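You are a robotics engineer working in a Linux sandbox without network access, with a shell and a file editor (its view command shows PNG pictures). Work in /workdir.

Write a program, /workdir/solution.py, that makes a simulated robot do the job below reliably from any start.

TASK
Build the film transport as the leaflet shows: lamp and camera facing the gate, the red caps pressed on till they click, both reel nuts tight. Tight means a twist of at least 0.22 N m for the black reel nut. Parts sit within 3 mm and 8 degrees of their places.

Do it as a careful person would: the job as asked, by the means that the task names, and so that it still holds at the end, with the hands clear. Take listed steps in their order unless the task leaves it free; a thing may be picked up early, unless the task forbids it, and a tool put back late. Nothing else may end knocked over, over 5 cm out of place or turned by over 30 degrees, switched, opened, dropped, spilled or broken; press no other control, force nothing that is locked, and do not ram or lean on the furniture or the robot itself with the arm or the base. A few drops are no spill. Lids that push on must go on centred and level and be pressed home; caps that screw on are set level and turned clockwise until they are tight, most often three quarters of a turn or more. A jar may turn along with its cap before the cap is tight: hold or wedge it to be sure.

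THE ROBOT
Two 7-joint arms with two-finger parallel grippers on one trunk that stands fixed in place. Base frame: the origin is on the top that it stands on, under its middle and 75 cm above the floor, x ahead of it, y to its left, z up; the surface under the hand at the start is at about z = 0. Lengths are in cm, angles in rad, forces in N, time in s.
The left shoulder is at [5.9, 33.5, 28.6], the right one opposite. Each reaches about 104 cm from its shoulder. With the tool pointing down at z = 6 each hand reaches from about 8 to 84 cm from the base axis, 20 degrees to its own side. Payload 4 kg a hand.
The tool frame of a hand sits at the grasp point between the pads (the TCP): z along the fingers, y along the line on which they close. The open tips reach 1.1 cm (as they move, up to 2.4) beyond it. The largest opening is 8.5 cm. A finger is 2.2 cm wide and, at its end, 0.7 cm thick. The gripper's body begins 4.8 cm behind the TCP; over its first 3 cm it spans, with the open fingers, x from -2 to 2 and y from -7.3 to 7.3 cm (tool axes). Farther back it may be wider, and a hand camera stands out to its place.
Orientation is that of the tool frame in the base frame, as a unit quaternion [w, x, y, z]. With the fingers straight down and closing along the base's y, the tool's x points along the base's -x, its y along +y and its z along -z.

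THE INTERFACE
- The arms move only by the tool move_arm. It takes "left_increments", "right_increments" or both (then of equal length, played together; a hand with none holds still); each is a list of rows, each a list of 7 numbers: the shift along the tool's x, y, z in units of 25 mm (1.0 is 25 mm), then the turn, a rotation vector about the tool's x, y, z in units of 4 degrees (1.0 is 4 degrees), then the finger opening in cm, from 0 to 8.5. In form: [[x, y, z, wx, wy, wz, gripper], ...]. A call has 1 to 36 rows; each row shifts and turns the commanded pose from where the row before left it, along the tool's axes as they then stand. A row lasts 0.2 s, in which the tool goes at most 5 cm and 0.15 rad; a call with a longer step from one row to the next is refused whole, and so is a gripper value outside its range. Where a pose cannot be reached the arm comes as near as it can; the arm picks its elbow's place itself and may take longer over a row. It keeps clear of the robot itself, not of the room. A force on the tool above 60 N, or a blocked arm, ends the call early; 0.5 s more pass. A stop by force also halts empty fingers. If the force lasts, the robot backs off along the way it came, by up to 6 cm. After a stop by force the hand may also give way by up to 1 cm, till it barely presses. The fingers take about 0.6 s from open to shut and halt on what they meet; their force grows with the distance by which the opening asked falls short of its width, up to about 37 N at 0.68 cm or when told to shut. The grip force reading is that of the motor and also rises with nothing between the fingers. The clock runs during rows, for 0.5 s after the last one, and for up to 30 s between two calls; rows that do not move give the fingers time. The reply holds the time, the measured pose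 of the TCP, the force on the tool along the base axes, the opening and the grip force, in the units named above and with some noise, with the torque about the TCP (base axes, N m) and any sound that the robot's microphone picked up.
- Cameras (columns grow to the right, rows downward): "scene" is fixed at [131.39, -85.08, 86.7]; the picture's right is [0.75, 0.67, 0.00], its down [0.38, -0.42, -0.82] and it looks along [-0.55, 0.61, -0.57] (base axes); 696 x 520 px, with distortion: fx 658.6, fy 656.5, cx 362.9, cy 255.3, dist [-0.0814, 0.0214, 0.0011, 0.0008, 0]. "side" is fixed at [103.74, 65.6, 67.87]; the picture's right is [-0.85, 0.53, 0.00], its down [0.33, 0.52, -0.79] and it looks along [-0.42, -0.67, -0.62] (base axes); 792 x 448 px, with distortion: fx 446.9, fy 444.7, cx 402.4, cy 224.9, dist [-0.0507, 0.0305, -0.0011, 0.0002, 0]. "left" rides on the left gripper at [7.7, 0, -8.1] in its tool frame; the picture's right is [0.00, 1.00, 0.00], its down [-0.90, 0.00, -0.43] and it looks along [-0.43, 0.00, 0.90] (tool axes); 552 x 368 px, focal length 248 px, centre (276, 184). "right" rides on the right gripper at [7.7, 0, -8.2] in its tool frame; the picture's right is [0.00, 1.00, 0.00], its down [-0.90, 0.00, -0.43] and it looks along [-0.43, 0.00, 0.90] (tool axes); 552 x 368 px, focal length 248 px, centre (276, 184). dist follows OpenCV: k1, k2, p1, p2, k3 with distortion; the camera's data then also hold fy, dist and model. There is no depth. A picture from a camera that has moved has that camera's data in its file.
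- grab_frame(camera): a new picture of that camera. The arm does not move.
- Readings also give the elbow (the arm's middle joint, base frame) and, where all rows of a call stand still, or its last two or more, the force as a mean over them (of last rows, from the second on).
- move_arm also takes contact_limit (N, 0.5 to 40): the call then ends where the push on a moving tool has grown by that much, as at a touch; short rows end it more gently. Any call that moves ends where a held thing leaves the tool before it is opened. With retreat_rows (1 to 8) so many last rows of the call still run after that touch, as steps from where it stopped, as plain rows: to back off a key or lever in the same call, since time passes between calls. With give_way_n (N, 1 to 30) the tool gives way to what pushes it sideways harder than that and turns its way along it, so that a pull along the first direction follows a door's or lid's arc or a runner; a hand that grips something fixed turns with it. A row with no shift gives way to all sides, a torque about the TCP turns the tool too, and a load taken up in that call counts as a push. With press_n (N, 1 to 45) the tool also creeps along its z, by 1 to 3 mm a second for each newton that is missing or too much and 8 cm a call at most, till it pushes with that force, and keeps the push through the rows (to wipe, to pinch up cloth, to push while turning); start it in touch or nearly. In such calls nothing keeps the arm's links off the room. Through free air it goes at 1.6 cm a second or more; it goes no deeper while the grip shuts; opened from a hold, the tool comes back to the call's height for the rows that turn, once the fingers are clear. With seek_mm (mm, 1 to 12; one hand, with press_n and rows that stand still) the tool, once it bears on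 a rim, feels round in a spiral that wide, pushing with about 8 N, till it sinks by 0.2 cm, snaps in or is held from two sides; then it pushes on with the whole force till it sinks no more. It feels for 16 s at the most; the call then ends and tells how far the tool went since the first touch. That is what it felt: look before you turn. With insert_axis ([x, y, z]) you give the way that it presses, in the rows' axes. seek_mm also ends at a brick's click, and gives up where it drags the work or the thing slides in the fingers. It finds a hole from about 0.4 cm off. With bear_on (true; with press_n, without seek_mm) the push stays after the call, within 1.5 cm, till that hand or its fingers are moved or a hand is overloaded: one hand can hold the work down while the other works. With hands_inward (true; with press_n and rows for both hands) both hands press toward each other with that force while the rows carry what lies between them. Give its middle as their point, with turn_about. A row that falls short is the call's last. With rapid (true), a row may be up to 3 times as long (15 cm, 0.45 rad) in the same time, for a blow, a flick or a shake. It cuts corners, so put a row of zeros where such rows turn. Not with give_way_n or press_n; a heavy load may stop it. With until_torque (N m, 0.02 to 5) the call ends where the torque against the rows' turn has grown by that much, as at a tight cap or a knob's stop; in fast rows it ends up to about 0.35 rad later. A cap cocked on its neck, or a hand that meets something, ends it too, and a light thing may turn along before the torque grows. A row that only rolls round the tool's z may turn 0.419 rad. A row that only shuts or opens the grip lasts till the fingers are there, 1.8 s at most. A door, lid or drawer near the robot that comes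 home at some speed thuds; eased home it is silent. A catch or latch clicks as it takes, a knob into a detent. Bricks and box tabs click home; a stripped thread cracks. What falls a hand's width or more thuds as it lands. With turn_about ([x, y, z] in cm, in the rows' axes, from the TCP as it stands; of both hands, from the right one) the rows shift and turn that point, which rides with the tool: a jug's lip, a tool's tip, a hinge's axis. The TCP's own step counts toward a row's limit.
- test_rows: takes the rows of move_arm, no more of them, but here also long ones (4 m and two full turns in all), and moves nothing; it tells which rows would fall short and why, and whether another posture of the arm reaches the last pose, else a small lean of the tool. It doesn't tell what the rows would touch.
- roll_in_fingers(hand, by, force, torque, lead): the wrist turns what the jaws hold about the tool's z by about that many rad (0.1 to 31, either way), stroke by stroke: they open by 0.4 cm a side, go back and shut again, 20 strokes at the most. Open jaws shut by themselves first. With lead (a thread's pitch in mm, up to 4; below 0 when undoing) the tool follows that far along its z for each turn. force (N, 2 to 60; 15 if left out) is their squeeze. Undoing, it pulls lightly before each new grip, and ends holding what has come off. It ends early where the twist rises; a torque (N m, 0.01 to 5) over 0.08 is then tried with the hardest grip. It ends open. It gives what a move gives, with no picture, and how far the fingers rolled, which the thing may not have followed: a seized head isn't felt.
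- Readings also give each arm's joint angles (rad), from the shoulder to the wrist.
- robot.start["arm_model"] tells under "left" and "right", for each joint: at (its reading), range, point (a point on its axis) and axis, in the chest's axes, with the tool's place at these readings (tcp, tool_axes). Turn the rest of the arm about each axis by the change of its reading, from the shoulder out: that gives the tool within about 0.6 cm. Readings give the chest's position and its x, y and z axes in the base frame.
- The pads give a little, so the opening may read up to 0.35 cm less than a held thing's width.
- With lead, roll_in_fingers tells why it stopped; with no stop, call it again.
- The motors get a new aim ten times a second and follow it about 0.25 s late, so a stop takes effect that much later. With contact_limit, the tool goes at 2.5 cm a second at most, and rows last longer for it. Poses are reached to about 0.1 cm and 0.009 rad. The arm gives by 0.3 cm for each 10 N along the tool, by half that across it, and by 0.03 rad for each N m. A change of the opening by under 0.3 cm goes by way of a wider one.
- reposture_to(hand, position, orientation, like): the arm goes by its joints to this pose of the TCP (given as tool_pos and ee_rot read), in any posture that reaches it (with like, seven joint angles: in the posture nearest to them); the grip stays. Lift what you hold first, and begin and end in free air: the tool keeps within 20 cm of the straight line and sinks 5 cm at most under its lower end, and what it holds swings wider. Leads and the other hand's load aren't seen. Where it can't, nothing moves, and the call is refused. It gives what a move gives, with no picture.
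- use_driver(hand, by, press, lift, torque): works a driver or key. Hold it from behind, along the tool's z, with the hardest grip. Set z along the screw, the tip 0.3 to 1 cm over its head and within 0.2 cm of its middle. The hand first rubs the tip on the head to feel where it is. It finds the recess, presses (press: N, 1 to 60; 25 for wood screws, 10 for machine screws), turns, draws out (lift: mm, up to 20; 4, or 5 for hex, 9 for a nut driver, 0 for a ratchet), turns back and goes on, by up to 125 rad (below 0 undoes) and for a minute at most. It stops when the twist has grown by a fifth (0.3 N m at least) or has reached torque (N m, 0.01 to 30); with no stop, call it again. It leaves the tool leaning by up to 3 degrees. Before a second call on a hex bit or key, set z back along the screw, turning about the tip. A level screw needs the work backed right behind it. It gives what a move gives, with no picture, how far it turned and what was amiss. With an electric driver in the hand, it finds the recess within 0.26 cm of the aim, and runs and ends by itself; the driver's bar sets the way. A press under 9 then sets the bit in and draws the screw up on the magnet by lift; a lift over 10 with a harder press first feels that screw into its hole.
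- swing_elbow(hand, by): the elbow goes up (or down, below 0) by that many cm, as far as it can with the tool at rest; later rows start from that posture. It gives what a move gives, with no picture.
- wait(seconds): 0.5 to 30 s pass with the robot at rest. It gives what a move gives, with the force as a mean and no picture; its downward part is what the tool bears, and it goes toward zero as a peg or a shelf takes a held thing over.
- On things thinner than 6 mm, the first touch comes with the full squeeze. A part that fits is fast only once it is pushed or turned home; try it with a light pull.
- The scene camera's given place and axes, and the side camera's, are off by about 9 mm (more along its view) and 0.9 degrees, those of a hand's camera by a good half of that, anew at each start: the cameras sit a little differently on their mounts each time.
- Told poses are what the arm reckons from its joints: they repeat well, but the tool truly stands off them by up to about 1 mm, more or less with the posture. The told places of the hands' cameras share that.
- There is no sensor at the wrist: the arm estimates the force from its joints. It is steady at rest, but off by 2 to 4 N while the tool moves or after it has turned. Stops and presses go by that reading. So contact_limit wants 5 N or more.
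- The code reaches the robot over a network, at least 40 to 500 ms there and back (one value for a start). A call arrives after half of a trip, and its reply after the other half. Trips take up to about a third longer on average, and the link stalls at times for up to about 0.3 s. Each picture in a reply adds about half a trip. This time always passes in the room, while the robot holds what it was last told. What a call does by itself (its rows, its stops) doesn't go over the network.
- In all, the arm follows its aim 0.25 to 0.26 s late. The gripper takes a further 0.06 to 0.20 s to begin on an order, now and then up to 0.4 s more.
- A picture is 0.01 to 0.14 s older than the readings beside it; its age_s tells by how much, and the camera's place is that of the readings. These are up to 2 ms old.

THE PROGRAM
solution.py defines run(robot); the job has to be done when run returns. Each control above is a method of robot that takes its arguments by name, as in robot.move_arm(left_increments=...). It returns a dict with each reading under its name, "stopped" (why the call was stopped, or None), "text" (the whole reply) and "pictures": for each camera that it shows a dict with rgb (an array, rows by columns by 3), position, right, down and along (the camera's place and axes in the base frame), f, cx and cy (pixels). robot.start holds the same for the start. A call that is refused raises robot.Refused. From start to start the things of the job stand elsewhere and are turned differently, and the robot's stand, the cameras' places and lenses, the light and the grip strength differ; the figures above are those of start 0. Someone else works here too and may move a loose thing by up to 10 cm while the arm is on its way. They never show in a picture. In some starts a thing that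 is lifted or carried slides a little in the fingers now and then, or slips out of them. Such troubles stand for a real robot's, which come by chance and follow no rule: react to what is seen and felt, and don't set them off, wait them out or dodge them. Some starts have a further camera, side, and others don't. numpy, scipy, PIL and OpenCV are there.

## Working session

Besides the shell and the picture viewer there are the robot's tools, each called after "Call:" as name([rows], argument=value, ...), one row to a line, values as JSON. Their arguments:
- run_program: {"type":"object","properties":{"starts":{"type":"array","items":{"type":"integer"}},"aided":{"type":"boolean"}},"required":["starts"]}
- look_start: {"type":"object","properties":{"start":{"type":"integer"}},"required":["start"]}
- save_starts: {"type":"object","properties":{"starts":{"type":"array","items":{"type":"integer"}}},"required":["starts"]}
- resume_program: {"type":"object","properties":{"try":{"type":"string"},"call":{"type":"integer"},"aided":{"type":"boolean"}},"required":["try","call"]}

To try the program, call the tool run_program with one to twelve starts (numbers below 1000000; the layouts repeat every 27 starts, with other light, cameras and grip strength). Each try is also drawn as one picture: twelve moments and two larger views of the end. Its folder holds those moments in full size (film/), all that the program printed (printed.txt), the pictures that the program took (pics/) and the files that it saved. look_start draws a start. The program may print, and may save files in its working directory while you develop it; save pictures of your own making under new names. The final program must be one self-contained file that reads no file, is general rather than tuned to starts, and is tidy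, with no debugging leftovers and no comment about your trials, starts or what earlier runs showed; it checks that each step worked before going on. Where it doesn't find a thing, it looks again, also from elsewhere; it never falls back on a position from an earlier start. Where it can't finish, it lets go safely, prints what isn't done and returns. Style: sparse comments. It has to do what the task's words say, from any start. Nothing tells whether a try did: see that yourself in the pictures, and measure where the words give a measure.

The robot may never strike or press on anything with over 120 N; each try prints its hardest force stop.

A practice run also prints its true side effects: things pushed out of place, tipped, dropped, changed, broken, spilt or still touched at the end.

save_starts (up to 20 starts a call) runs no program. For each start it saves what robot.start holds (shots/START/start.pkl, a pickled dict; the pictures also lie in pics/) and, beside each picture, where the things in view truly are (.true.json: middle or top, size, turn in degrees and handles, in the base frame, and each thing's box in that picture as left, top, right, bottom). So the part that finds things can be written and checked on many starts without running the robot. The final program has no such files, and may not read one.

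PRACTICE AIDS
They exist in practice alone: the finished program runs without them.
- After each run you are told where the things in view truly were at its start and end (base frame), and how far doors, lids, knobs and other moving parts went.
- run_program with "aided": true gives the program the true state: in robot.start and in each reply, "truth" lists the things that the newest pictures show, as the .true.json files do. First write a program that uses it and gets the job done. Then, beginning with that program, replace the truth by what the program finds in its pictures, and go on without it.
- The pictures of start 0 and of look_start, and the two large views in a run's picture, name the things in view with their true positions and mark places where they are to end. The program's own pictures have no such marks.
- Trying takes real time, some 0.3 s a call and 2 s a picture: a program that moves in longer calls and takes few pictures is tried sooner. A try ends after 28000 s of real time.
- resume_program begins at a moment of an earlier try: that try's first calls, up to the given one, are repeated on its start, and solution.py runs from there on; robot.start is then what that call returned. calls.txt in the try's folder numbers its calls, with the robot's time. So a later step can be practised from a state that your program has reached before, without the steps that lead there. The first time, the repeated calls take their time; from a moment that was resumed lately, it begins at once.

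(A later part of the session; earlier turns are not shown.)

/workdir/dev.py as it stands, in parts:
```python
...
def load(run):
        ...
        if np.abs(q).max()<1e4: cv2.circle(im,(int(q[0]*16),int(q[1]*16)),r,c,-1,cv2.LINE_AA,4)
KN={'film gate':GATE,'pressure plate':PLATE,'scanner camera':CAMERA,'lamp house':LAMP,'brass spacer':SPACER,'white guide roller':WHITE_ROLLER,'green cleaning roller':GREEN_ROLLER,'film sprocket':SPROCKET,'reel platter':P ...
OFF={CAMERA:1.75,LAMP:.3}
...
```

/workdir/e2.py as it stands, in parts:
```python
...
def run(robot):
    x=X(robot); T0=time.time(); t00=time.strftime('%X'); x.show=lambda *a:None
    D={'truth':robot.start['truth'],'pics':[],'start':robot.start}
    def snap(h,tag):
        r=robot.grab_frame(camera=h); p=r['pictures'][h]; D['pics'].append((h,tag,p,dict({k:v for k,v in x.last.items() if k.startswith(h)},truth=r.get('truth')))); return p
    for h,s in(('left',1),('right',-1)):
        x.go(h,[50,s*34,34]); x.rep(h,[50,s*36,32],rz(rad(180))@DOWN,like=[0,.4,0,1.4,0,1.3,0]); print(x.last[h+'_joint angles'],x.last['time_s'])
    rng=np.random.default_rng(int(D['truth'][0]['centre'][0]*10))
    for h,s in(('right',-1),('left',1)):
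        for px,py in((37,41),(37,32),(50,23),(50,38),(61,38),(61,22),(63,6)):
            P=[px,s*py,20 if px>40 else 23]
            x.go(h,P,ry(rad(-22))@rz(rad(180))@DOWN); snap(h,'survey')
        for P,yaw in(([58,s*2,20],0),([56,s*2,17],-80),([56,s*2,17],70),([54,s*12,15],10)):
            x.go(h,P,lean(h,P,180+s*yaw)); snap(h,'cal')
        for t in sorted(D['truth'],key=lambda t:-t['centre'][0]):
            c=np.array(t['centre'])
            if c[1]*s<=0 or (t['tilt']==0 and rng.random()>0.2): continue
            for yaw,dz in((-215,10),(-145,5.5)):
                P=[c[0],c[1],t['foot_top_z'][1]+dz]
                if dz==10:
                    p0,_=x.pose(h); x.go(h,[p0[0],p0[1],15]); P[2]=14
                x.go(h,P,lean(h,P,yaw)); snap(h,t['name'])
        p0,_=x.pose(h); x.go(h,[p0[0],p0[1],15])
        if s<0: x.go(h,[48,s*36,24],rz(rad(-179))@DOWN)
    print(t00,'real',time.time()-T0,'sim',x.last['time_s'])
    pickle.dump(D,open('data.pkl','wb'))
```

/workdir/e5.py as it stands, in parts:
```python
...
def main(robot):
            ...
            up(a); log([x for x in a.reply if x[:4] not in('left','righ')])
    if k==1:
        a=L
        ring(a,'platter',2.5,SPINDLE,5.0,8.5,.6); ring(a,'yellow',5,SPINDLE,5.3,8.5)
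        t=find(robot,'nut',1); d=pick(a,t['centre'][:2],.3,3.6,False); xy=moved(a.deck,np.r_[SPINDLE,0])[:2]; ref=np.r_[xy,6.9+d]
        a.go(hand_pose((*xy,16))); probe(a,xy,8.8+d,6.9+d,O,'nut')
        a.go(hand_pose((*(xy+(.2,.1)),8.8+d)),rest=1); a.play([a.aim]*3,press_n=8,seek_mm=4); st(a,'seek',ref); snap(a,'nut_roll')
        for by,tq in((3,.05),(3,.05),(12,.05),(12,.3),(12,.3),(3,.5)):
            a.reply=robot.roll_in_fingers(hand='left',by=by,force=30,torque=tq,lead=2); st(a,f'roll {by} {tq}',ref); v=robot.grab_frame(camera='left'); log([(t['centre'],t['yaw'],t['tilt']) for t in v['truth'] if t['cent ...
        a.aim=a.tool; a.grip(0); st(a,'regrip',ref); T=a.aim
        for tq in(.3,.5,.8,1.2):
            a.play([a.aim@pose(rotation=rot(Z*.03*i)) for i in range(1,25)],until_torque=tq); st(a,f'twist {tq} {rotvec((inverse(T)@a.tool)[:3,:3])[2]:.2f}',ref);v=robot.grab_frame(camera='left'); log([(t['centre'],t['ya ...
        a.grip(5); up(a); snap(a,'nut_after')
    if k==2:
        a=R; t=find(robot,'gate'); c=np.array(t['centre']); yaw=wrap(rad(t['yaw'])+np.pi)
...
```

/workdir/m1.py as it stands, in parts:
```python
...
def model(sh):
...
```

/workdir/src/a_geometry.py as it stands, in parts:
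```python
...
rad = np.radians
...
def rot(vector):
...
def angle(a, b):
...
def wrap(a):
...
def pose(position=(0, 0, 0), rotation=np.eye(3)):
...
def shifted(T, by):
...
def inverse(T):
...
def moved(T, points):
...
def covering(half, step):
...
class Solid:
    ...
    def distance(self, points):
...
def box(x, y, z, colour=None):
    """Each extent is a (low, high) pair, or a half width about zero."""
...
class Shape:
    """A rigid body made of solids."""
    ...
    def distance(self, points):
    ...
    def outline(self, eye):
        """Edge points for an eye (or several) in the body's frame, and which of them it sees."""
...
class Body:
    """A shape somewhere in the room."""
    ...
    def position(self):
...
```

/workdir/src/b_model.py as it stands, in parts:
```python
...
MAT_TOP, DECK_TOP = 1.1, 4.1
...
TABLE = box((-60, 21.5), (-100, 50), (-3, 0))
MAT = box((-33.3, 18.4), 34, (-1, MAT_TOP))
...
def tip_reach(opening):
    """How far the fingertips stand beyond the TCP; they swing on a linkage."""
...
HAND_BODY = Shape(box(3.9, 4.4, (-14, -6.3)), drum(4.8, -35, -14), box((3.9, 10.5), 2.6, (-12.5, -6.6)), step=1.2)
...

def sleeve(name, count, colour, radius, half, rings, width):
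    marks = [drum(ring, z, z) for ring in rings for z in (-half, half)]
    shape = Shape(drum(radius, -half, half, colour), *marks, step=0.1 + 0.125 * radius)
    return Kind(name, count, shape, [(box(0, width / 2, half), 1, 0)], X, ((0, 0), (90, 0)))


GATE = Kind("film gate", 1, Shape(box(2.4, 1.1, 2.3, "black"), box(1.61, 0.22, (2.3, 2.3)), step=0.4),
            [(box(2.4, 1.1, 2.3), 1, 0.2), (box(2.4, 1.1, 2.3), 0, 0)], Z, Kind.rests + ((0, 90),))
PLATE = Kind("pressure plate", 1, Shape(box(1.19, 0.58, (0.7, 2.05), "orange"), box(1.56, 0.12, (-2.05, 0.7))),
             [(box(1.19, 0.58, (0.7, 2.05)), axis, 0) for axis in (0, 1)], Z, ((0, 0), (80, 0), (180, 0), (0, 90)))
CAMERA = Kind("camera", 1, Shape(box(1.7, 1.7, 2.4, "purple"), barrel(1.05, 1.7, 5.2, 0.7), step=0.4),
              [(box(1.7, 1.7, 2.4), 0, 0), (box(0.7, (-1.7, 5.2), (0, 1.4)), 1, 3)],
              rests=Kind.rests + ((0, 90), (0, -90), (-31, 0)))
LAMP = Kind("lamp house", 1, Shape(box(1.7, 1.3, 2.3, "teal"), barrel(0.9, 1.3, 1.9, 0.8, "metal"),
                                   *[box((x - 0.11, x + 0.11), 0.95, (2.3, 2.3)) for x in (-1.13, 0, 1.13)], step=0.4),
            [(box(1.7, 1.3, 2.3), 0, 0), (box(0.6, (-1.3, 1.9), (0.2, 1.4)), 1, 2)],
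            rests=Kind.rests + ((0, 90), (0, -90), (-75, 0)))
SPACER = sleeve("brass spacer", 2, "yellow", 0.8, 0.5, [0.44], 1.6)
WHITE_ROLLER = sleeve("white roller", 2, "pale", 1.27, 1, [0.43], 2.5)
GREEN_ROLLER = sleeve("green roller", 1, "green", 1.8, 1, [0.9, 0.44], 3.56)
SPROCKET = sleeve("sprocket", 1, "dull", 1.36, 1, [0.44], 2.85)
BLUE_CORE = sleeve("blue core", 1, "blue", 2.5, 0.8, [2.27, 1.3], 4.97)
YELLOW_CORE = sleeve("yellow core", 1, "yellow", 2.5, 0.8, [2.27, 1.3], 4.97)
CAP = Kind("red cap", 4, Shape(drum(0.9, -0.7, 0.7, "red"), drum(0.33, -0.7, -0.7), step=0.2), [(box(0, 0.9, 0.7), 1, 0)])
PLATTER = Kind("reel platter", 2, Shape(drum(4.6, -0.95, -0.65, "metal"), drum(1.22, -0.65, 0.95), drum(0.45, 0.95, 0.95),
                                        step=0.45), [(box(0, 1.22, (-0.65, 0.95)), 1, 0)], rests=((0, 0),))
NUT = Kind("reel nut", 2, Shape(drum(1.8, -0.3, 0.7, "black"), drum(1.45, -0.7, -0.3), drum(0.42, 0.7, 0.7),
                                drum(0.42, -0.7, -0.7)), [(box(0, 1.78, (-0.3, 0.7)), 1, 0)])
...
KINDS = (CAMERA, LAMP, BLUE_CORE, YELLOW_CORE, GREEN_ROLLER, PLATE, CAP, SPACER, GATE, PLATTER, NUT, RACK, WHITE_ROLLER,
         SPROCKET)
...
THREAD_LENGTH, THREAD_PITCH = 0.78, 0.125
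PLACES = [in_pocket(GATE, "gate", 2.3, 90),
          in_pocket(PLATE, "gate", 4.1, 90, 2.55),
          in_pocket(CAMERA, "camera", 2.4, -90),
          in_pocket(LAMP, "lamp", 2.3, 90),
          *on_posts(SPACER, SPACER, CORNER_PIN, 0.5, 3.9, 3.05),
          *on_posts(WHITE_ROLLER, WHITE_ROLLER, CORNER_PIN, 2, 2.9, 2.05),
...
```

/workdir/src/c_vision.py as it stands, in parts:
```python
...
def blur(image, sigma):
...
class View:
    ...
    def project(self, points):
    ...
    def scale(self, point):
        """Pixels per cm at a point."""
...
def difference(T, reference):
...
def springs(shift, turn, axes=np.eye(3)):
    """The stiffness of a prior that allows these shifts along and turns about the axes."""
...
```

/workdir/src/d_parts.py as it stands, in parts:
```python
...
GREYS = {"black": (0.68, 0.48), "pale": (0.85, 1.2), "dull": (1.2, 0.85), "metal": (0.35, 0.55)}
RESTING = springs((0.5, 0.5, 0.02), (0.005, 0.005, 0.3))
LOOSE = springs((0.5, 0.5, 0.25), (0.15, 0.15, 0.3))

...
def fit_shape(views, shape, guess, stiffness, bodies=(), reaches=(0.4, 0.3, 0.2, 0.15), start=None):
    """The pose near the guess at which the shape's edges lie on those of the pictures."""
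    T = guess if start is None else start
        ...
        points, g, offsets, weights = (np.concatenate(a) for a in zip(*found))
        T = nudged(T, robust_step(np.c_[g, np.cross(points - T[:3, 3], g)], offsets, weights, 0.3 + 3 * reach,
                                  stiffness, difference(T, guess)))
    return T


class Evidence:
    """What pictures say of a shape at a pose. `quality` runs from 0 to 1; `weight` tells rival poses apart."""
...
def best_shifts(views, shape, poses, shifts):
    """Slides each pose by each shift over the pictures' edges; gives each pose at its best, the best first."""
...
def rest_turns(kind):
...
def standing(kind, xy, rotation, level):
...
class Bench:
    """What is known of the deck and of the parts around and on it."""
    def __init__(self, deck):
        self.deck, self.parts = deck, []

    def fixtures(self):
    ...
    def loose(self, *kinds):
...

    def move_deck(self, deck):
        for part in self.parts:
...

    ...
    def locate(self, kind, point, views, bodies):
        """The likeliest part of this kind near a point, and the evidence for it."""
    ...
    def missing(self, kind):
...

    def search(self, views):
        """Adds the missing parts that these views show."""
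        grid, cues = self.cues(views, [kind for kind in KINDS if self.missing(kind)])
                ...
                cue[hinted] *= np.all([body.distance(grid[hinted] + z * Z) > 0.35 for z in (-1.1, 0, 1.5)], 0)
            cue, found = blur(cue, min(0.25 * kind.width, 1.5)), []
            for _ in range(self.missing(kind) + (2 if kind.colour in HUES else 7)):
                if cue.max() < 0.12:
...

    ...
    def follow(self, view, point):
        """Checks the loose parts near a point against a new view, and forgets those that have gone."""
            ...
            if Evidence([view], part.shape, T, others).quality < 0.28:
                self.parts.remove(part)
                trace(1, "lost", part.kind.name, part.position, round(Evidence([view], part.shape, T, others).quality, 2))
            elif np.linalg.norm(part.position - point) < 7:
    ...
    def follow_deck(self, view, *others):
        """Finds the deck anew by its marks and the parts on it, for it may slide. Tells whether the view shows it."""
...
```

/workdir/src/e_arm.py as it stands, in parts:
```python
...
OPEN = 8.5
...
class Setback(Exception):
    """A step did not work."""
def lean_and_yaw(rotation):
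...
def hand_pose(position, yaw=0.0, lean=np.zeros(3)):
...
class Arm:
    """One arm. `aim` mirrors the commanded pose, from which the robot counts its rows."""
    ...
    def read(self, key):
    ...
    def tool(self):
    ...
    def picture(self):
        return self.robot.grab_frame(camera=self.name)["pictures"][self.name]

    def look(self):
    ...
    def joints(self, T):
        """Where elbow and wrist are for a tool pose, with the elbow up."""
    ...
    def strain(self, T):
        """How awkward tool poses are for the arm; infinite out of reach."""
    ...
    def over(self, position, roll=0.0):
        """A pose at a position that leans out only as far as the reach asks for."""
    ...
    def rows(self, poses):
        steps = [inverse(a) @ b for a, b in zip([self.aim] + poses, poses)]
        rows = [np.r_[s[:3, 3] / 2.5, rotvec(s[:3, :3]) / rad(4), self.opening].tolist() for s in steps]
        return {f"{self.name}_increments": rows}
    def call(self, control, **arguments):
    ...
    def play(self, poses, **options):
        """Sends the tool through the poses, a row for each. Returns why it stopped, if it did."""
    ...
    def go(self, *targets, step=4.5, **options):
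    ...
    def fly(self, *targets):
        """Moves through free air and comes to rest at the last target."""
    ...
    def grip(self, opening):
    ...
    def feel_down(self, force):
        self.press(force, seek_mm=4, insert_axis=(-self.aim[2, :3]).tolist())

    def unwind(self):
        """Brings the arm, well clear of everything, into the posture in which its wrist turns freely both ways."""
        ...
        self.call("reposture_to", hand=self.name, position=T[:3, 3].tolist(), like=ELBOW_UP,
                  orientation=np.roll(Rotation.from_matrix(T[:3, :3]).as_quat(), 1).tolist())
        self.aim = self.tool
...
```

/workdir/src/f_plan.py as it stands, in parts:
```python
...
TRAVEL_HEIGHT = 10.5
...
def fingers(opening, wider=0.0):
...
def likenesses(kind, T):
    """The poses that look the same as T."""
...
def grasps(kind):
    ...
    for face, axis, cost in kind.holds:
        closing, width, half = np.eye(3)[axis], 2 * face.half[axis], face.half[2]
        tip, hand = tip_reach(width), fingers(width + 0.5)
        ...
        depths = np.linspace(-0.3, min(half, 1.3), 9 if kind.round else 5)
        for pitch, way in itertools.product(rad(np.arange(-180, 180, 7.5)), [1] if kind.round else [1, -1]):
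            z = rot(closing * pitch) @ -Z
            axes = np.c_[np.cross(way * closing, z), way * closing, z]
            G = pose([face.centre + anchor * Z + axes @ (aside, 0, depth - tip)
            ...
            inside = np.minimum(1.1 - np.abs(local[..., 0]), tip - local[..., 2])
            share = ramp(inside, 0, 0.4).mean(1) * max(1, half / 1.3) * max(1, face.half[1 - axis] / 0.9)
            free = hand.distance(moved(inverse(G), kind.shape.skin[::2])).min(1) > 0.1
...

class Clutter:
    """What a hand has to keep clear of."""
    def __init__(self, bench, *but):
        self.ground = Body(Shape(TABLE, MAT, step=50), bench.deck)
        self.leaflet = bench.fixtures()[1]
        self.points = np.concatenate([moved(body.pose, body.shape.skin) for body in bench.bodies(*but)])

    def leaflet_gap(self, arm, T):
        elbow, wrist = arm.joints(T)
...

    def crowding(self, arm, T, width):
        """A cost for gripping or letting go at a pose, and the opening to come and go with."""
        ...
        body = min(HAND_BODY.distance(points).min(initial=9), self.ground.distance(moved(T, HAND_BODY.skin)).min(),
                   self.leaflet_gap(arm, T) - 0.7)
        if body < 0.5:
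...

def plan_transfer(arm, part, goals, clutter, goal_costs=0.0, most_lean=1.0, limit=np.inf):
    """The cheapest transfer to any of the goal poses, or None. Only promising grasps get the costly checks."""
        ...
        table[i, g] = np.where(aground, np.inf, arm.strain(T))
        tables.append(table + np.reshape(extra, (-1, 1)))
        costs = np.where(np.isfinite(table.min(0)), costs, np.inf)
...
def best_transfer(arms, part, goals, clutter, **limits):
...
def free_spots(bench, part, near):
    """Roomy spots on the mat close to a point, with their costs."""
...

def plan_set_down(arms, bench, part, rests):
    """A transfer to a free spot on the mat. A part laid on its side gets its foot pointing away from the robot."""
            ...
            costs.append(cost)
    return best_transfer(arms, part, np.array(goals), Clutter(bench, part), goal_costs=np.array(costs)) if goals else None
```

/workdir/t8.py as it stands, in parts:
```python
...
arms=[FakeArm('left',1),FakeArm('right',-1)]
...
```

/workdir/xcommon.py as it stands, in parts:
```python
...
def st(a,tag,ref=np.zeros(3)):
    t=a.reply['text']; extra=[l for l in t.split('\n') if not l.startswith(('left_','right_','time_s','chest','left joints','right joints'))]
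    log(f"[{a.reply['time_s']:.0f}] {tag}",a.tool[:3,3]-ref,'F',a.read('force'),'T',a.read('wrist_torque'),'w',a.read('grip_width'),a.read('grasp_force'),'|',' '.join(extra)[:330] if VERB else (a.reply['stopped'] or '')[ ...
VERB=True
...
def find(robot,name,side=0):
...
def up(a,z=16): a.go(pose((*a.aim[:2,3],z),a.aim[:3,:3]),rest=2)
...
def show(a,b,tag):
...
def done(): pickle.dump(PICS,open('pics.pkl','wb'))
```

```bash
cd /workdir
python3 - <<'E'
s=open('src/d_parts.py').read()
s=s.replace("RESTING = springs((0.5, 0.5, 0.02), (0.005, 0.005, 0.3))\nLOOSE = springs((0.5, 0.5, 0.25), (0.15, 0.15, 0.3))","RESTING = springs((0.5, 0.5, 0.005), (0.001, 0.001, 0.3))\nLOOSE = springs(0.5, 0.3)")
s=s.replace('''np.cross(points - T[:3, 3], g)], offsets, weights, 0.3 + 3 * reach,''','''np.cross(points - T[:3, 3], g)], offsets, 0.15 * weights, 0.3 + 3 * reach,''')
s=s.replace("self.deck, self.parts = deck, []","self.deck, self.parts, self.gone = deck, [], []")
s=s.replace('''    def move_deck(''','''    def forget(self, part):
        self.parts.remove(part)
        self.gone.append(part)

    def move_deck(''').replace('''                self.parts.remove(part)
                trace''','''                self.forget(part)
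                trace''')
s=s.replace('''    def search(self, views):
        """Adds the missing parts that these views show."""''','''    def search(self, views, *former):
        """Adds the missing parts that these views show, trying also where some were before."""''')
s=s.replace('''            cue, found = blur(cue, min(0.25 * kind.width, 1.5)), []
''','''            cue = blur(cue, min(0.6 * kind.width, 2))
            found = [self.locate(kind, moved(part.pose, kind.shape.solids[0].centre), views, self.bodies())
                     for part in former if part.kind is kind]
''')
open('src/d_parts.py','w').write(s)

s=open('src/b_model.py').read()
s=s.replace('''def sleeve(''','''def round_holds(width, half):
    return [(box(0, width / 2, half), 1, 0), (box(0.35 * width, 0.35 * width, half), 2, 2)]


def sleeve(''').replace("[(box(0, width / 2, half), 1, 0)], X,","round_holds(width, half), X,").replace("[(box(0, 0.9, 0.7), 1, 0)])","round_holds(1.8, 0.7))")
open('src/b_model.py','w').write(s)

s=open('src/f_plan.py').read()
s=s.replace("2 * face.half[axis], face.half[2]","2 * face.half[axis], face.half[2 if axis < 2 else 0]")
s=s.replace('''        for pitch, way in itertools.product(rad(np.arange(-180, 180, 7.5)), [1] if kind.round else [1, -1]):
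            z = rot(closing * pitch) @ -Z
''','''        approaches = [X] if axis == 2 else rot(np.outer(rad(np.arange(-180, 180, 7.5)), closing)) @ -Z
        for z, way in itertools.product(approaches, [1] if kind.round else [1, -1]):
''').replace("face.half[1 - axis] / 0.9","face.half[int(axis != 1)] / 0.9")
a=s.index('    def leaflet_gap'); b=s.index('    def crowding')
s=s[:a]+s[b:]
s=s.replace('''class Clutter:''','''def leaflet_gap(bench, arm, T):
    leaflet, (elbow, wrist) = bench.fixtures()[1], arm.joints(T)
    links = np.r_[np.linspace(arm.shoulder, elbow, 15), np.linspace(elbow, wrist, 12)]
    return min(leaflet.distance(links).min() - 4, leaflet.distance(moved(T, np.r_[HAND_BODY.skin, fingers(OPEN).skin])).min())


class Clutter:''').replace("self.leaflet_gap(arm, T)","leaflet_gap(self.bench, arm, T)").replace('''        self.ground = Body(Shape(TABLE, MAT, step=50), bench.deck)
        self.leaflet = bench.fixtures()[1]
''','''        self.bench, self.ground = bench, Body(Shape(TABLE, MAT, step=50), bench.deck)
''')
s=s.replace("def plan_transfer(arm, part, goals, clutter, goal_costs=0.0, most_lean=1.0, limit=np.inf):","def plan_transfer(arm, part, goals, clutter, goal_costs=0.0, most_lean=1.0, variety=0.0, limit=np.inf):")
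s=s.replace("tables.append(table + np.reshape(extra, (-1, 1)))","tables.append(table + (extra + np.random.uniform(0, variety, len(poses)))[:, None])")
s=s.replace("def plan_set_down(arms, bench, part, rests):","def plan_set_down(arms, bench, part, rests, variety):")
s=s.replace("    return best_transfer(arms, part, np.array(goals), Clutter(bench, part), goal_costs=np.array(costs)) if goals else None","    if goals:\n        return best_transfer(arms, part, np.array(goals), Clutter(bench, part), goal_costs=np.array(costs), variety=variety)")
open('src/f_plan.py','w').write(s)
s=open('src/e_arm.py').read()
s=s.replace("rad(4), self.opening].tolist()","rad(4), self.opening].round(6).tolist()")
open('src/e_arm.py','w').write(s)
E
cat > src/g_job.py <<'E'
# ---------------------------------------------------------------- the job

DECK_VIEWS = (((54, 12, 15), 10), ((56, 2, 17), 70), ((58, 2, 20), 0), ((56, 2, 17), -80))
TABLE_VIEWS = ((63, 6, 20), (61, 22, 20), (61, 38, 20), (50, 23, 20), (50, 38, 20), (37, 33, 23), (37, 41, 23))
NUT_TORQUE = 0.34
ATTEMPTS = 10


class Job:
    def __init__(self, robot):
        self.arms = [Arm(robot, "left", 1), Arm(robot, "right", -1)]
        self.bench = Bench(pose((57, 0, 0)))
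        self.arm = self.arms[0]
        self.load = self.held = None
        self.done = []

    # ---- getting about

    def raised(self, T):
        points = [fingers(4.0).skin, HAND_BODY.skin] + ([moved(self.held, self.load.shape.skin)] if self.load else [])
        return shifted(T, max(TRAVEL_HEIGHT - moved(T, np.concatenate(points))[:, 2].min(), 0) * Z)

    def use(self, arm):
        if arm is not self.arm:
            self.travel(self.arm.home)
        self.arm = arm

    def travel(self, goal):
        """Takes the working hand straight up, then over the parts and round the leaflet to above the goal."""
        arm, start, end = self.arm, self.raised(self.arm.aim), self.raised(goal)
        if start[2, 3] > arm.aim[2, 3] + 0.3 and arm.go(start, step=2):
            raise Setback(f"the {arm.name} arm stopped: {arm.reply['stopped']}")
        if not self.load:
            arm.opening = OPEN
        ahead = [shifted(T, max(self.bench.deck[0, 3] - 1 - T[0, 3], 0) * X) for T in (start, end)]
        for corners in ([start, end], [start, *ahead, end]):
            route = [start] + [self.raised(T) for a, b in zip(corners, corners[1:]) for T in arm.line(a, b, 4, 0.12)]
            gaps = [leaflet_gap(self.bench, arm, T) for T in route]
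            if min(gaps) >= min(3, gaps[0], gaps[-1]):
                break
        arm.fly(*route[1:])

    def lower(self, T, beyond=0.0, free=0.0):
        """Goes down to a pose, gently once it is lower than `free` above it. Returns how far short it ends."""
        arm = self.arm
        if free:
            arm.go(shifted(T, free * Z), step=1.5)
        elif arm.aim[2, 3] > T[2, 3] + 1:
            arm.go(shifted(T, (arm.aim[2, 3] - T[2, 3] - 0.6) * Z))
        if not arm.reply["stopped"]:
            arm.go(shifted(T, -beyond * Z), step=0.3 if beyond else 0.5, contact_limit=7)
        return arm.tool[2, 3] - T[2, 3]

    # ---- looking

    def view_from(self, T):
        while leaflet_gap(self.bench, self.arm, T) < 2 and T[2, 3] < 32:
            T = shifted(T, X / 2 + Z)
        self.travel(T)
        return self.arm.look()

    def survey_side(self, offset=(0, 0, 0)):
        return [self.view_from(hand_pose(np.add(at, offset) * (1, self.arm.side, 1), 0, -Y * rad(22))) for at in TABLE_VIEWS]

    def calibrate(self):
        arm = self.arm
        for offset in ((0, 0, 0), (-3, 0, 4), (1, -4, 2)):
            spots = [(np.add(at, offset) * (1, arm.side, 1), rad(yaw) * arm.side) for at, yaw in DECK_VIEWS]
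            views = [self.view_from(arm.over(at, yaw - arm.bearing(pose(at)))) for at, yaw in spots]
            deck = arm.camera.calibrate(views)
            if deck is not None:
                trace(1, "calibrated", arm.name, deck[:2, 3], arm.camera.correction[:3, 3], camera=arm, deck=deck)
                self.bench.deck = deck
                return views
        raise Setback("the deck is not to be seen")

    def get_bearings(self):
        views = []
        for arm in self.arms:
            arm.unwind()
        for arm in self.arms:
            self.use(arm)
            views += self.calibrate() + self.survey_side()
        self.bench.search(views)

    def views_round(self, point, height):
        point = np.clip(point, (38, -50, height), (74, 46, height))
        self.use(min(self.arms, key=lambda arm: arm.strain(arm.over(point)) - 0.5 * (arm is self.arm) - arm.side * point[1] / 30))
        bearing, rolls = self.arm.bearing(pose(point)), np.array([1.6, 0, -1.6])
        if wrap(lean_and_yaw(self.arm.aim[:3, :3])[1] - bearing) < 0:
            rolls = -rolls
        return [self.view_from(self.arm.over(point + rot(Z * (bearing + roll)) @ X * abs(roll), roll)) for roll in rolls]

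    def look_again(self):
        """Looks for the parts that are in doubt: close to where they were, then from higher up."""
        bench = self.bench
        while bench.gone:
            part = bench.gone.pop()
            for height in (13, 22):
                if bench.missing(part.kind):
                    views, known = self.views_round(part.position, height), list(bench.parts)
                    bench.search(views, part, *bench.gone)
                    for found in set(bench.parts) - set(known):
                        found.studied = np.linalg.norm(found.position - part.position) < 6

    def choose(self, place):
        """A loose part for a place, seen well enough to be gripped."""
        self.look_again()
        for offset in ((-3, 5, 2), (4, -4, -3), (-2, 11, 6)):
            for arm in sorted(self.arms, key=lambda arm: arm is not self.arm):
                if not self.bench.loose(place.kind):
                    self.use(arm)
                    self.bench.search(self.survey_side(offset) + [self.view_from(arm.over(self.bench.deck[:3, 3] + 20 * Z))])
        for _ in range(4):
            parts = sorted(self.bench.loose(place.kind), key=lambda part: -part.position[1] * place.pose[1, 3])
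            if not parts:
                break
            if parts[0].studied or (parts[0].resting and parts[0].tilt < 0.1 and len(parts[0].views) > 1):
                return parts[0]
            self.bench.forget(parts[0])
            self.look_again()
        raise Setback(f"no {place.kind.name} is to be seen")

    def look_at_deck(self, *extra):
        view = self.arm.look()
        if self.load:
            self.follow_load(view)
            extra = [Body(self.load.shape, view.tool @ self.held)]
        self.bench.follow_deck(view, *extra)
        return view

    def follow_load(self, view):
        """Measures how the load sits in the fingers, where it may have slid and tipped."""
        shape, guess, axes = self.load.shape, view.tool @ self.held, view.tool[:3, :3]
        fits = [fit_shape([view], shape, guess, springs((0.15, 0.06, 0.04), (0.004, 0.01, 0.02), axes), (), (0.25, 0.15, 0.1))]
        pivot = view.tool @ pose(1.6 * Z)
        tipped = pivot @ pose(rotation=rot(np.outer(rad(np.arange(-30, 31, 6)), Y))) @ inverse(pivot) @ guess
        slides = np.array([axes[:, 0] * x - Z * z for x in covering(0.9, 0.15) for z in np.arange(0, 1.3, 0.2)])
        for T in best_shifts([view], shape, tipped, slides)[:3]:
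            fits.append(fit_shape([view], shape, guess, springs((0.5, 0.06, 0.4), (0.004, 0.15, 0.02), axes), (),
                                  (0.2, 0.15, 0.1), T))
        qualities = [Evidence([view], shape, T).quality - 0.08 * (i > 0) for i, T in enumerate(fits)]
        trace(1, "in hand", np.round(qualities, 2), [difference(inverse(view.tool) @ T, self.held) * (1, 1, 1, 57, 57, 57) for T in (fits[0], fits[1 + np.argmax(qualities[1:])])], view=view, shape=shape, T=fits[np.argmax(qualities)], guess=guess)
        if max(qualities) > 0.2:
            self.held = inverse(view.tool) @ fits[np.argmax(qualities)]

    # ---- handling

    def pick(self, part, transfer):
        """Takes a part. Returns False if a last look shows that the plan no longer holds."""
        self.use(transfer.arm)
        arm, bench, planned = self.arm, self.bench, part.position
        self.travel(part.pose @ transfer.likeness @ transfer.grasp)
        bench.follow(arm.look(), planned)
        T = part.pose @ transfer.likeness @ transfer.grasp
        trace(1, "pick", arm.name, part.kind.name, part.position, "cost", round(transfer.cost, 1), "lean", np.degrees([angle(U[:3, 2], -Z) for U in (T, transfer.goal @ transfer.grasp)]), check=part)
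        if bench.gone or np.linalg.norm(part.position - planned) > 0.3:
            return False
        arm.opening = transfer.openings[0]
        if self.lower(T) > 0.3:
            bench.forget(part)
            raise Setback(f"the fingers met something over the {part.kind.name}")
        arm.grip(0)
        trace(1, "gripped", arm.width, transfer.width)
        if abs(arm.width - transfer.width) > 0.2:
            bench.forget(part)
            arm.grip(transfer.openings[0])
            raise Setback(f"the fingers did not get the {part.kind.name}")
        bench.parts.remove(part)
        self.load, self.held = part, inverse(transfer.grasp)
        self.held[[0, 2], 3] = moved(inverse(arm.tool), part.position)[[0, 2]]
        self.load_width = arm.width
        return True

    def still_holds(self):
        return abs(self.arm.width - self.load_width) < 0.45

    def carry(self, goal):
        self.travel(goal @ inverse(self.held))
        if not self.still_holds():
            raise Setback(f"the {self.load.kind.name} slipped out")

    def release(self, opening):
        """Lets go of the load; until it is seen again, it counts as in doubt."""
        part, self.load = self.load, None
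        part.pose = self.arm.tool @ self.held
        self.bench.gone.append(part)
        self.arm.grip(opening)

    def set_down(self, goal, opening):
        self.carry(goal)
        self.follow_load(self.arm.look())
        self.lower(goal @ inverse(self.held), 0.6)
        self.release(opening)

    def rearrange(self, part, variety):
        """Moves a part that cannot be fitted as it lies to a better position, or else a neighbour out of its way."""
        upright, *others = rest_turns(part.kind)
        lying = [rest for rest in others if abs(rest[2, 2]) < 0.3]
        near = [other for other in self.bench.loose() if other is not part and other.kind.holds
                and other.distance(moved(part.pose, part.shape.skin)).min() < 3]
        options = [(part, [] if part.kind is PLATE else [upright]), (part, lying)]
        for mover, rests in options + [(other, rest_turns(other.kind)[other.kind is PLATE:2]) for other in near]:
            transfer = plan_set_down(self.arms, self.bench, mover, rests, variety)
            if transfer:
                trace(1, "rearrange", mover.kind.name, transfer.goal[:3, 3], transfer.goal[:3, 2])
                if self.pick(mover, transfer):
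                    self.set_down(transfer.goal, transfer.openings[1])
                return
        self.bench.forget(part)
        raise Setback(f"the {part.kind.name} cannot be gripped where it lies")

    def seat(self, place, T):
        """Lowers the load into its place, feeling for the opening if it snags. Tells whether it went home."""
        arm = self.arm
        arm.heard = ""
        short = self.lower(T, 0.5, place.entry + 0.9)
        trace(1, "lowered", round(short, 2), arm.tool[:2, 3] - T[:2, 3])
        if place.kind is CAP:
            for force in (18, 28):
                if not arm.heard and self.still_holds():
                    arm.feel_down(force)
                    trace(1, "pressed", arm.tool[:3, 3] - T[:3, 3], arm.heard)
            return "snap" in arm.heard or "click" in arm.heard
        for _ in range(2):
            if short > min(place.snag / 2, 0.7) and self.still_holds():
                arm.feel_down(10)
                short, before = arm.tool[2, 3] - T[2, 3], short
                trace(1, "felt", arm.tool[:3, 3] - T[:3, 3])
                if short > before - 0.2:
                    break
        return short <= min(place.snag / 2, 0.7)

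    def insert(self, place, transfer):
        arm, bench, part = self.arm, self.bench, self.load
        goal = inverse(bench.deck) @ transfer.goal
        for _ in range(3):
            self.carry(bench.deck @ goal)
            self.look_at_deck()
            if self.seat(place, bench.deck @ goal @ inverse(self.held)) or not self.still_holds():
                break
        else:
            raise Setback(f"the {place} does not go home")
        self.release(transfer.openings[1])
        self.travel(arm.aim)
        if not self.shows_fitted(place, goal):
            raise Setback(f"the {place} is not where it belongs")
        bench.gone.remove(part)
        bench.parts.append(part)
        part.pose, part.place = bench.deck @ goal, place

    def shows_fitted(self, place, goal):
        """Whether a part is seen at its place, from here or else from around it."""
        bench, shape = self.bench, place.kind.shape
        for roll in (None, 0.9, -0.9):
            if roll:
                self.travel(self.arm.over(np.r_[(bench.deck @ goal)[:2, 3], 15], roll))
            view = self.look_at_deck(Body(shape, bench.deck @ goal))
            bodies = [body for body in bench.bodies() if getattr(body, "place", None) is not place]
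            seated, perched = (Evidence([view], shape, shifted(bench.deck @ goal, z * Z), bodies) for z in (0, place.snag))
            trace(1, "fitted?", round(seated.quality, 2), round(perched.quality, 2), view=view, shape=shape, T=bench.deck @ goal)
            if seated.quality > max(0.3, perched.quality):
                return True
        return False

    def fit(self, place, variety):
        """One go at a place. It may only get the part readier for the next."""
        part = self.choose(place)
        transfer = best_transfer(self.arms, part, likenesses(part.kind, self.bench.deck @ place.pose), Clutter(self.bench, part),
                                 most_lean=1.0 if part.kind is PLATE else 0.6, variety=variety)
        if not transfer:
            self.rearrange(part, variety)
        elif self.pick(part, transfer):
            self.insert(place, transfer)

    def tighten(self, nut):
        """Runs a nut down its thread and turns it till the twist tells that it is tight."""
        self.use(self.arms[int(nut.place.pose[1, 3] < 0)])
        arm, place = self.arm, nut.place
        width = 2 * NUT.holds[0][0].half[1]

        def gripping(roll):
            return hand_pose(nut.position + (tip_reach(width) - 0.35) * Z, arm.bearing(nut.pose) + roll)

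        def slack():
            return nut.position[2] - place.pose[2, 3] + THREAD_LENGTH

        self.travel(gripping(0))
        self.look_at_deck()
        arm.opening = width + 1.6
        if self.lower(gripping(0)) > 0.3:
            raise Setback(f"the fingers met something over the {place}")
        stroke = 5.2
        while slack() > 0.15 and FAST:
            arm.go(gripping(wrap(lean_and_yaw(arm.aim[:3, :3])[1] - arm.bearing(nut.pose))))
            arm.play(arm.line(arm.aim, gripping(stroke / 2), arc=0.4))
            arm.grip(0)
            arm.play(arm.line(arm.aim, gripping(-stroke / 2), arc=0.4))
            trace(1, "stroke", arm.width, arm.read("force"), arm.read("wrist_torque"), difference(arm.tool, arm.aim), arm.reply["stopped"])
            arm.grip(width + 1.6)
            nut.pose = shifted(nut.pose, -stroke / (2 * np.pi) * THREAD_PITCH * Z)
        for _ in range(3):
            arm.call("roll_in_fingers", hand=arm.name, by=25, force=30, torque=NUT_TORQUE, lead=10 * THREAD_PITCH)
            trace(1, "rolled", arm.reply["text"][arm.reply["text"].find("fingers rolled"):].replace("\n", "; "), arm.reply["stopped"], arm.tool[2, 3] - gripping(0)[2, 3])
            if "stopped" in arm.reply["text"]:
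                break
        tight = "rose to the torque" in arm.reply["text"]
        arm.aim = arm.tool
        self.travel(gripping(0))
        nut.pose = shifted(nut.pose, -slack() * Z)
        if not (self.shows_fitted(place, inverse(self.bench.deck) @ nut.pose) and tight):
            raise Setback(f"the {place} is not tight")

    # ---- the whole

    def recover(self):
        """Leaves the working hand empty and clear after a setback."""
        arm = self.arm
        if self.load and self.still_holds():
            spots = free_spots(self.bench, self.load, self.bench.deck[:3, 3] + 24 * arm.side * Y)
            self.set_down(standing(self.load.kind, spots[0][0][:2], (arm.aim @ self.held)[:3, :3], MAT_TOP), arm.width + 2)
        elif self.load:
            self.release(arm.width + 1)
        try:
            self.travel(arm.aim)
        except Setback:
            arm.unwind()

    def complete(self, place):
        setbacks = 0
        for _ in range(ATTEMPTS):
            trace(1, "=====", str(place))
            try:
                if not any(part.place is place for part in self.bench.parts):
                    self.fit(place, 0.7 * setbacks)
                for part in self.bench.parts:
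                    if part.place is place:
                        if part.kind is NUT:
                            self.tighten(part)
                        return self.done.append(place)
            except Setback as setback:
                trace(0, "SETBACK", setback)
                setbacks += 1
                self.recover()
        raise Setback(f"the {place} could not be fitted")

    def run(self):
        self.get_bearings()
        for place in PLACES:
            self.complete(place)
        self.travel(self.arm.home)


def run(robot):
    job = Job(robot)
    try:
        job.run()
    except Setback as setback:
        print(f"Stopped, as {setback}. Not done:", ", ".join(str(place) for place in PLACES if place not in job.done))
E
cat > xtrace.py <<'E'


import os, pickle, time, re
np.set_printoptions(precision=2, suppress=True, linewidth=250, legacy="1.25") if np.__version__ >= "2" else np.set_printoptions(precision=2, suppress=True, linewidth=250)
_LOG, _ALL, _T0, _S = open("out.txt", "w"), open("all.txt", "w"), time.time(), {"t": 0, "n": 0, "truth": None, "pic": 0}
os.makedirs("dbg", exist_ok=True)
FAST = True
_NAMES = {"film gate": "film gate", "pressure plate": "pressure plate", "camera": "scanner camera", "lamp house": "lamp house", "brass spacer": "brass spacer", "white roller": "white guide roller", "green roller": "green cleaning roller", "sprocket": "film sprocket", "reel platter": "reel platter", "blue core": "blue film core", "yellow core": "yellow film core", "reel nut": "black reel nut"}
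def _picture(self):
    r = self.robot.grab_frame(camera=self.name); _S["truth"] = r.get("truth"); _S["pic"] += 1
    _S.setdefault("widths", []).append((self.name, self.width)); pickle.dump(_S["widths"], open("widths.pkl", "wb"))
    return r["pictures"][self.name]
Arm.picture = _picture
def trace(level, *a, arm=None, arguments=None, view=None, shape=None, T=None, guess=None, check=None, camera=None, deck=None, **k):
    if arm:
        _S["t"] = arm.reply["time_s"]
        extra = [l for l in arm.reply["text"].split("\n") if not l.startswith(("left_", "right_", "time_s", "chest", "left joints", "right joints"))]
        a += (arm.name[0], {k: len(v) if "incr" in k else v for k, v in arguments.items() if k not in ("insert_axis", "like", "orientation")}, arm.tool[:3, 3], "F", arm.read("force"), "w", arm.width, "J", arm.read("joint angles").round(1), " ".join(extra)[:260])
    if check and _S["truth"]:
        c = moved(check.pose, Y * {CAMERA: 1.75, LAMP: .3}.get(check.kind, 0))
        d = [(np.linalg.norm(c - t["centre"]), c - t["centre"], t["tilt"]) for t in _S["truth"] if t["name"] == _NAMES.get(check.kind.name)]
        if d: a += ("err", *min(d, key=lambda x: x[0])[1:], round(np.degrees(check.tilt)))
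    if camera: pickle.dump((camera.camera.mount, camera.camera.correction, camera.camera.gains, deck), open(f"cam_{camera.name}.pkl", "wb"))
    if view:
        n = 200; uv = view.project(T[:3, 3]); s = n / 3.2 / shape.size / view.scale(T[:3, 3]); M = np.array([[s, 0, n / 2 - s * uv[0]], [0, s, n / 2 - s * uv[1]]])
        im = cv2.warpAffine(view.rgb[..., ::-1], M, (n, n), flags=cv2.INTER_CUBIC); p, vis = shape.outline(moved(inverse(T), view.eye))
        for q in view.project(moved(T, p[vis])) * s + M[:, 2]: cv2.circle(im, (int(q[0] * 16), int(q[1] * 16)), 13, (255, 0, 255), -1, cv2.LINE_AA, 4)
        cv2.imwrite(f"dbg/{_S['pic']:03d}_{a[0][:2]}.png", im)
        pickle.dump((_S["pic"], [k.name for k in KINDS if k.shape is shape][0], T, guess), open(f"dbg/{_S['pic']:03d}_{a[0][:2]}.pkl", "wb"))
    line = re.sub(r" +", " ", f"[{_S['t']:.0f}|{(time.time() - _T0) / 60:.0f}m|p{_S['pic']}] " + " ".join(map(str, a))).replace("array", "")
    print(line, file=_ALL, flush=True)
    if level < 2: print(line, file=_LOG, flush=True)
E
./build.sh xtrace.py && python3 t4.py 2 25 | grep 'white\|sprocket' | sed 's/np.float64//g; s/ \+/ /g'
```

```text
try white roller [ 75.75 -29. 1.3 ] (array([ 76.783, -30.3 , 1.539]), (0.72), (0.72))
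try white roller [ 73.75 -38. 2.4 ] (array([ 72.466, -37.65 , 1. ]), (0.03), (0.0))
try white roller [ 75.75 -31.25 1.3 ] (array([ 76.783, -30.299, 1.539]), (0.72), (0.72))
try white roller [ 67.25 -31.75 2.4 ] (array([ 67.132, -31.855, 2.1 ]), (0.26), (0.17))
try white roller [65.25 28.25 1.3 ] (array([64.608, 28.765, 1.266]), (0.56), (0.53))
try white roller [ 77.75 -30.5 1.3 ] (array([ 76.783, -30.3 , 1.539]), (0.72), (0.72))
try white roller [76. -8.25 1.3 ] (array([76.447, -9.119, 1.315]), (0.08), (0.02))
try white roller [ 74.25 -41. 2.4 ] (array([ 72.684, -40.329, 1.268]), (0.07), (0.25))
try white roller [75.5 -1.25 1.3 ] (array([73.974, -0.353, 1.365]), (0.02), (0.29))
found white roller [ 76.783 -30.3 1.539] 31 0.72
try sprocket [ 73.75 -38. 2.4 ] (array([ 75.111, -38.223, 2.714]), (0.13), (0.76))
try sprocket [ 67.25 -31.75 2.4 ] (array([ 67.114, -31.884, 2.1 ]), (0.65), (0.85))
try sprocket [65.25 28.25 1.3 ] (array([64.631, 28.764, 1.343]), (0.5), (0.55))
try sprocket [ 75.5 -28.5 1.3] (array([ 76.206, -27.771, 0.959]), (0.21), (0.63))
try sprocket [76. -8.25 1.3 ] (array([76.039, -7.357, 1.343]), (0.16), (0.6))
try sprocket [ 74.25 -41. 2.4 ] (array([ 75.761, -39.489, 1.359]), (0.11), (0.74))
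try sprocket [75.25 -1. 2.4 ] (array([73.932, -0.315, 1.423]), (0.02), (0.43))
try sprocket [ 64.25 -41.25 2.4 ] (array([ 62.696, -41.229, 1.343]), (0.11), (0.9))
found sprocket [ 67.114 -31.884 2.1 ] 0 0.65
 white roller [64.5 28.9 1.2] d=60.46 tilt 31/90 dyaw 0 q=0.72 rest=False nv=3
```

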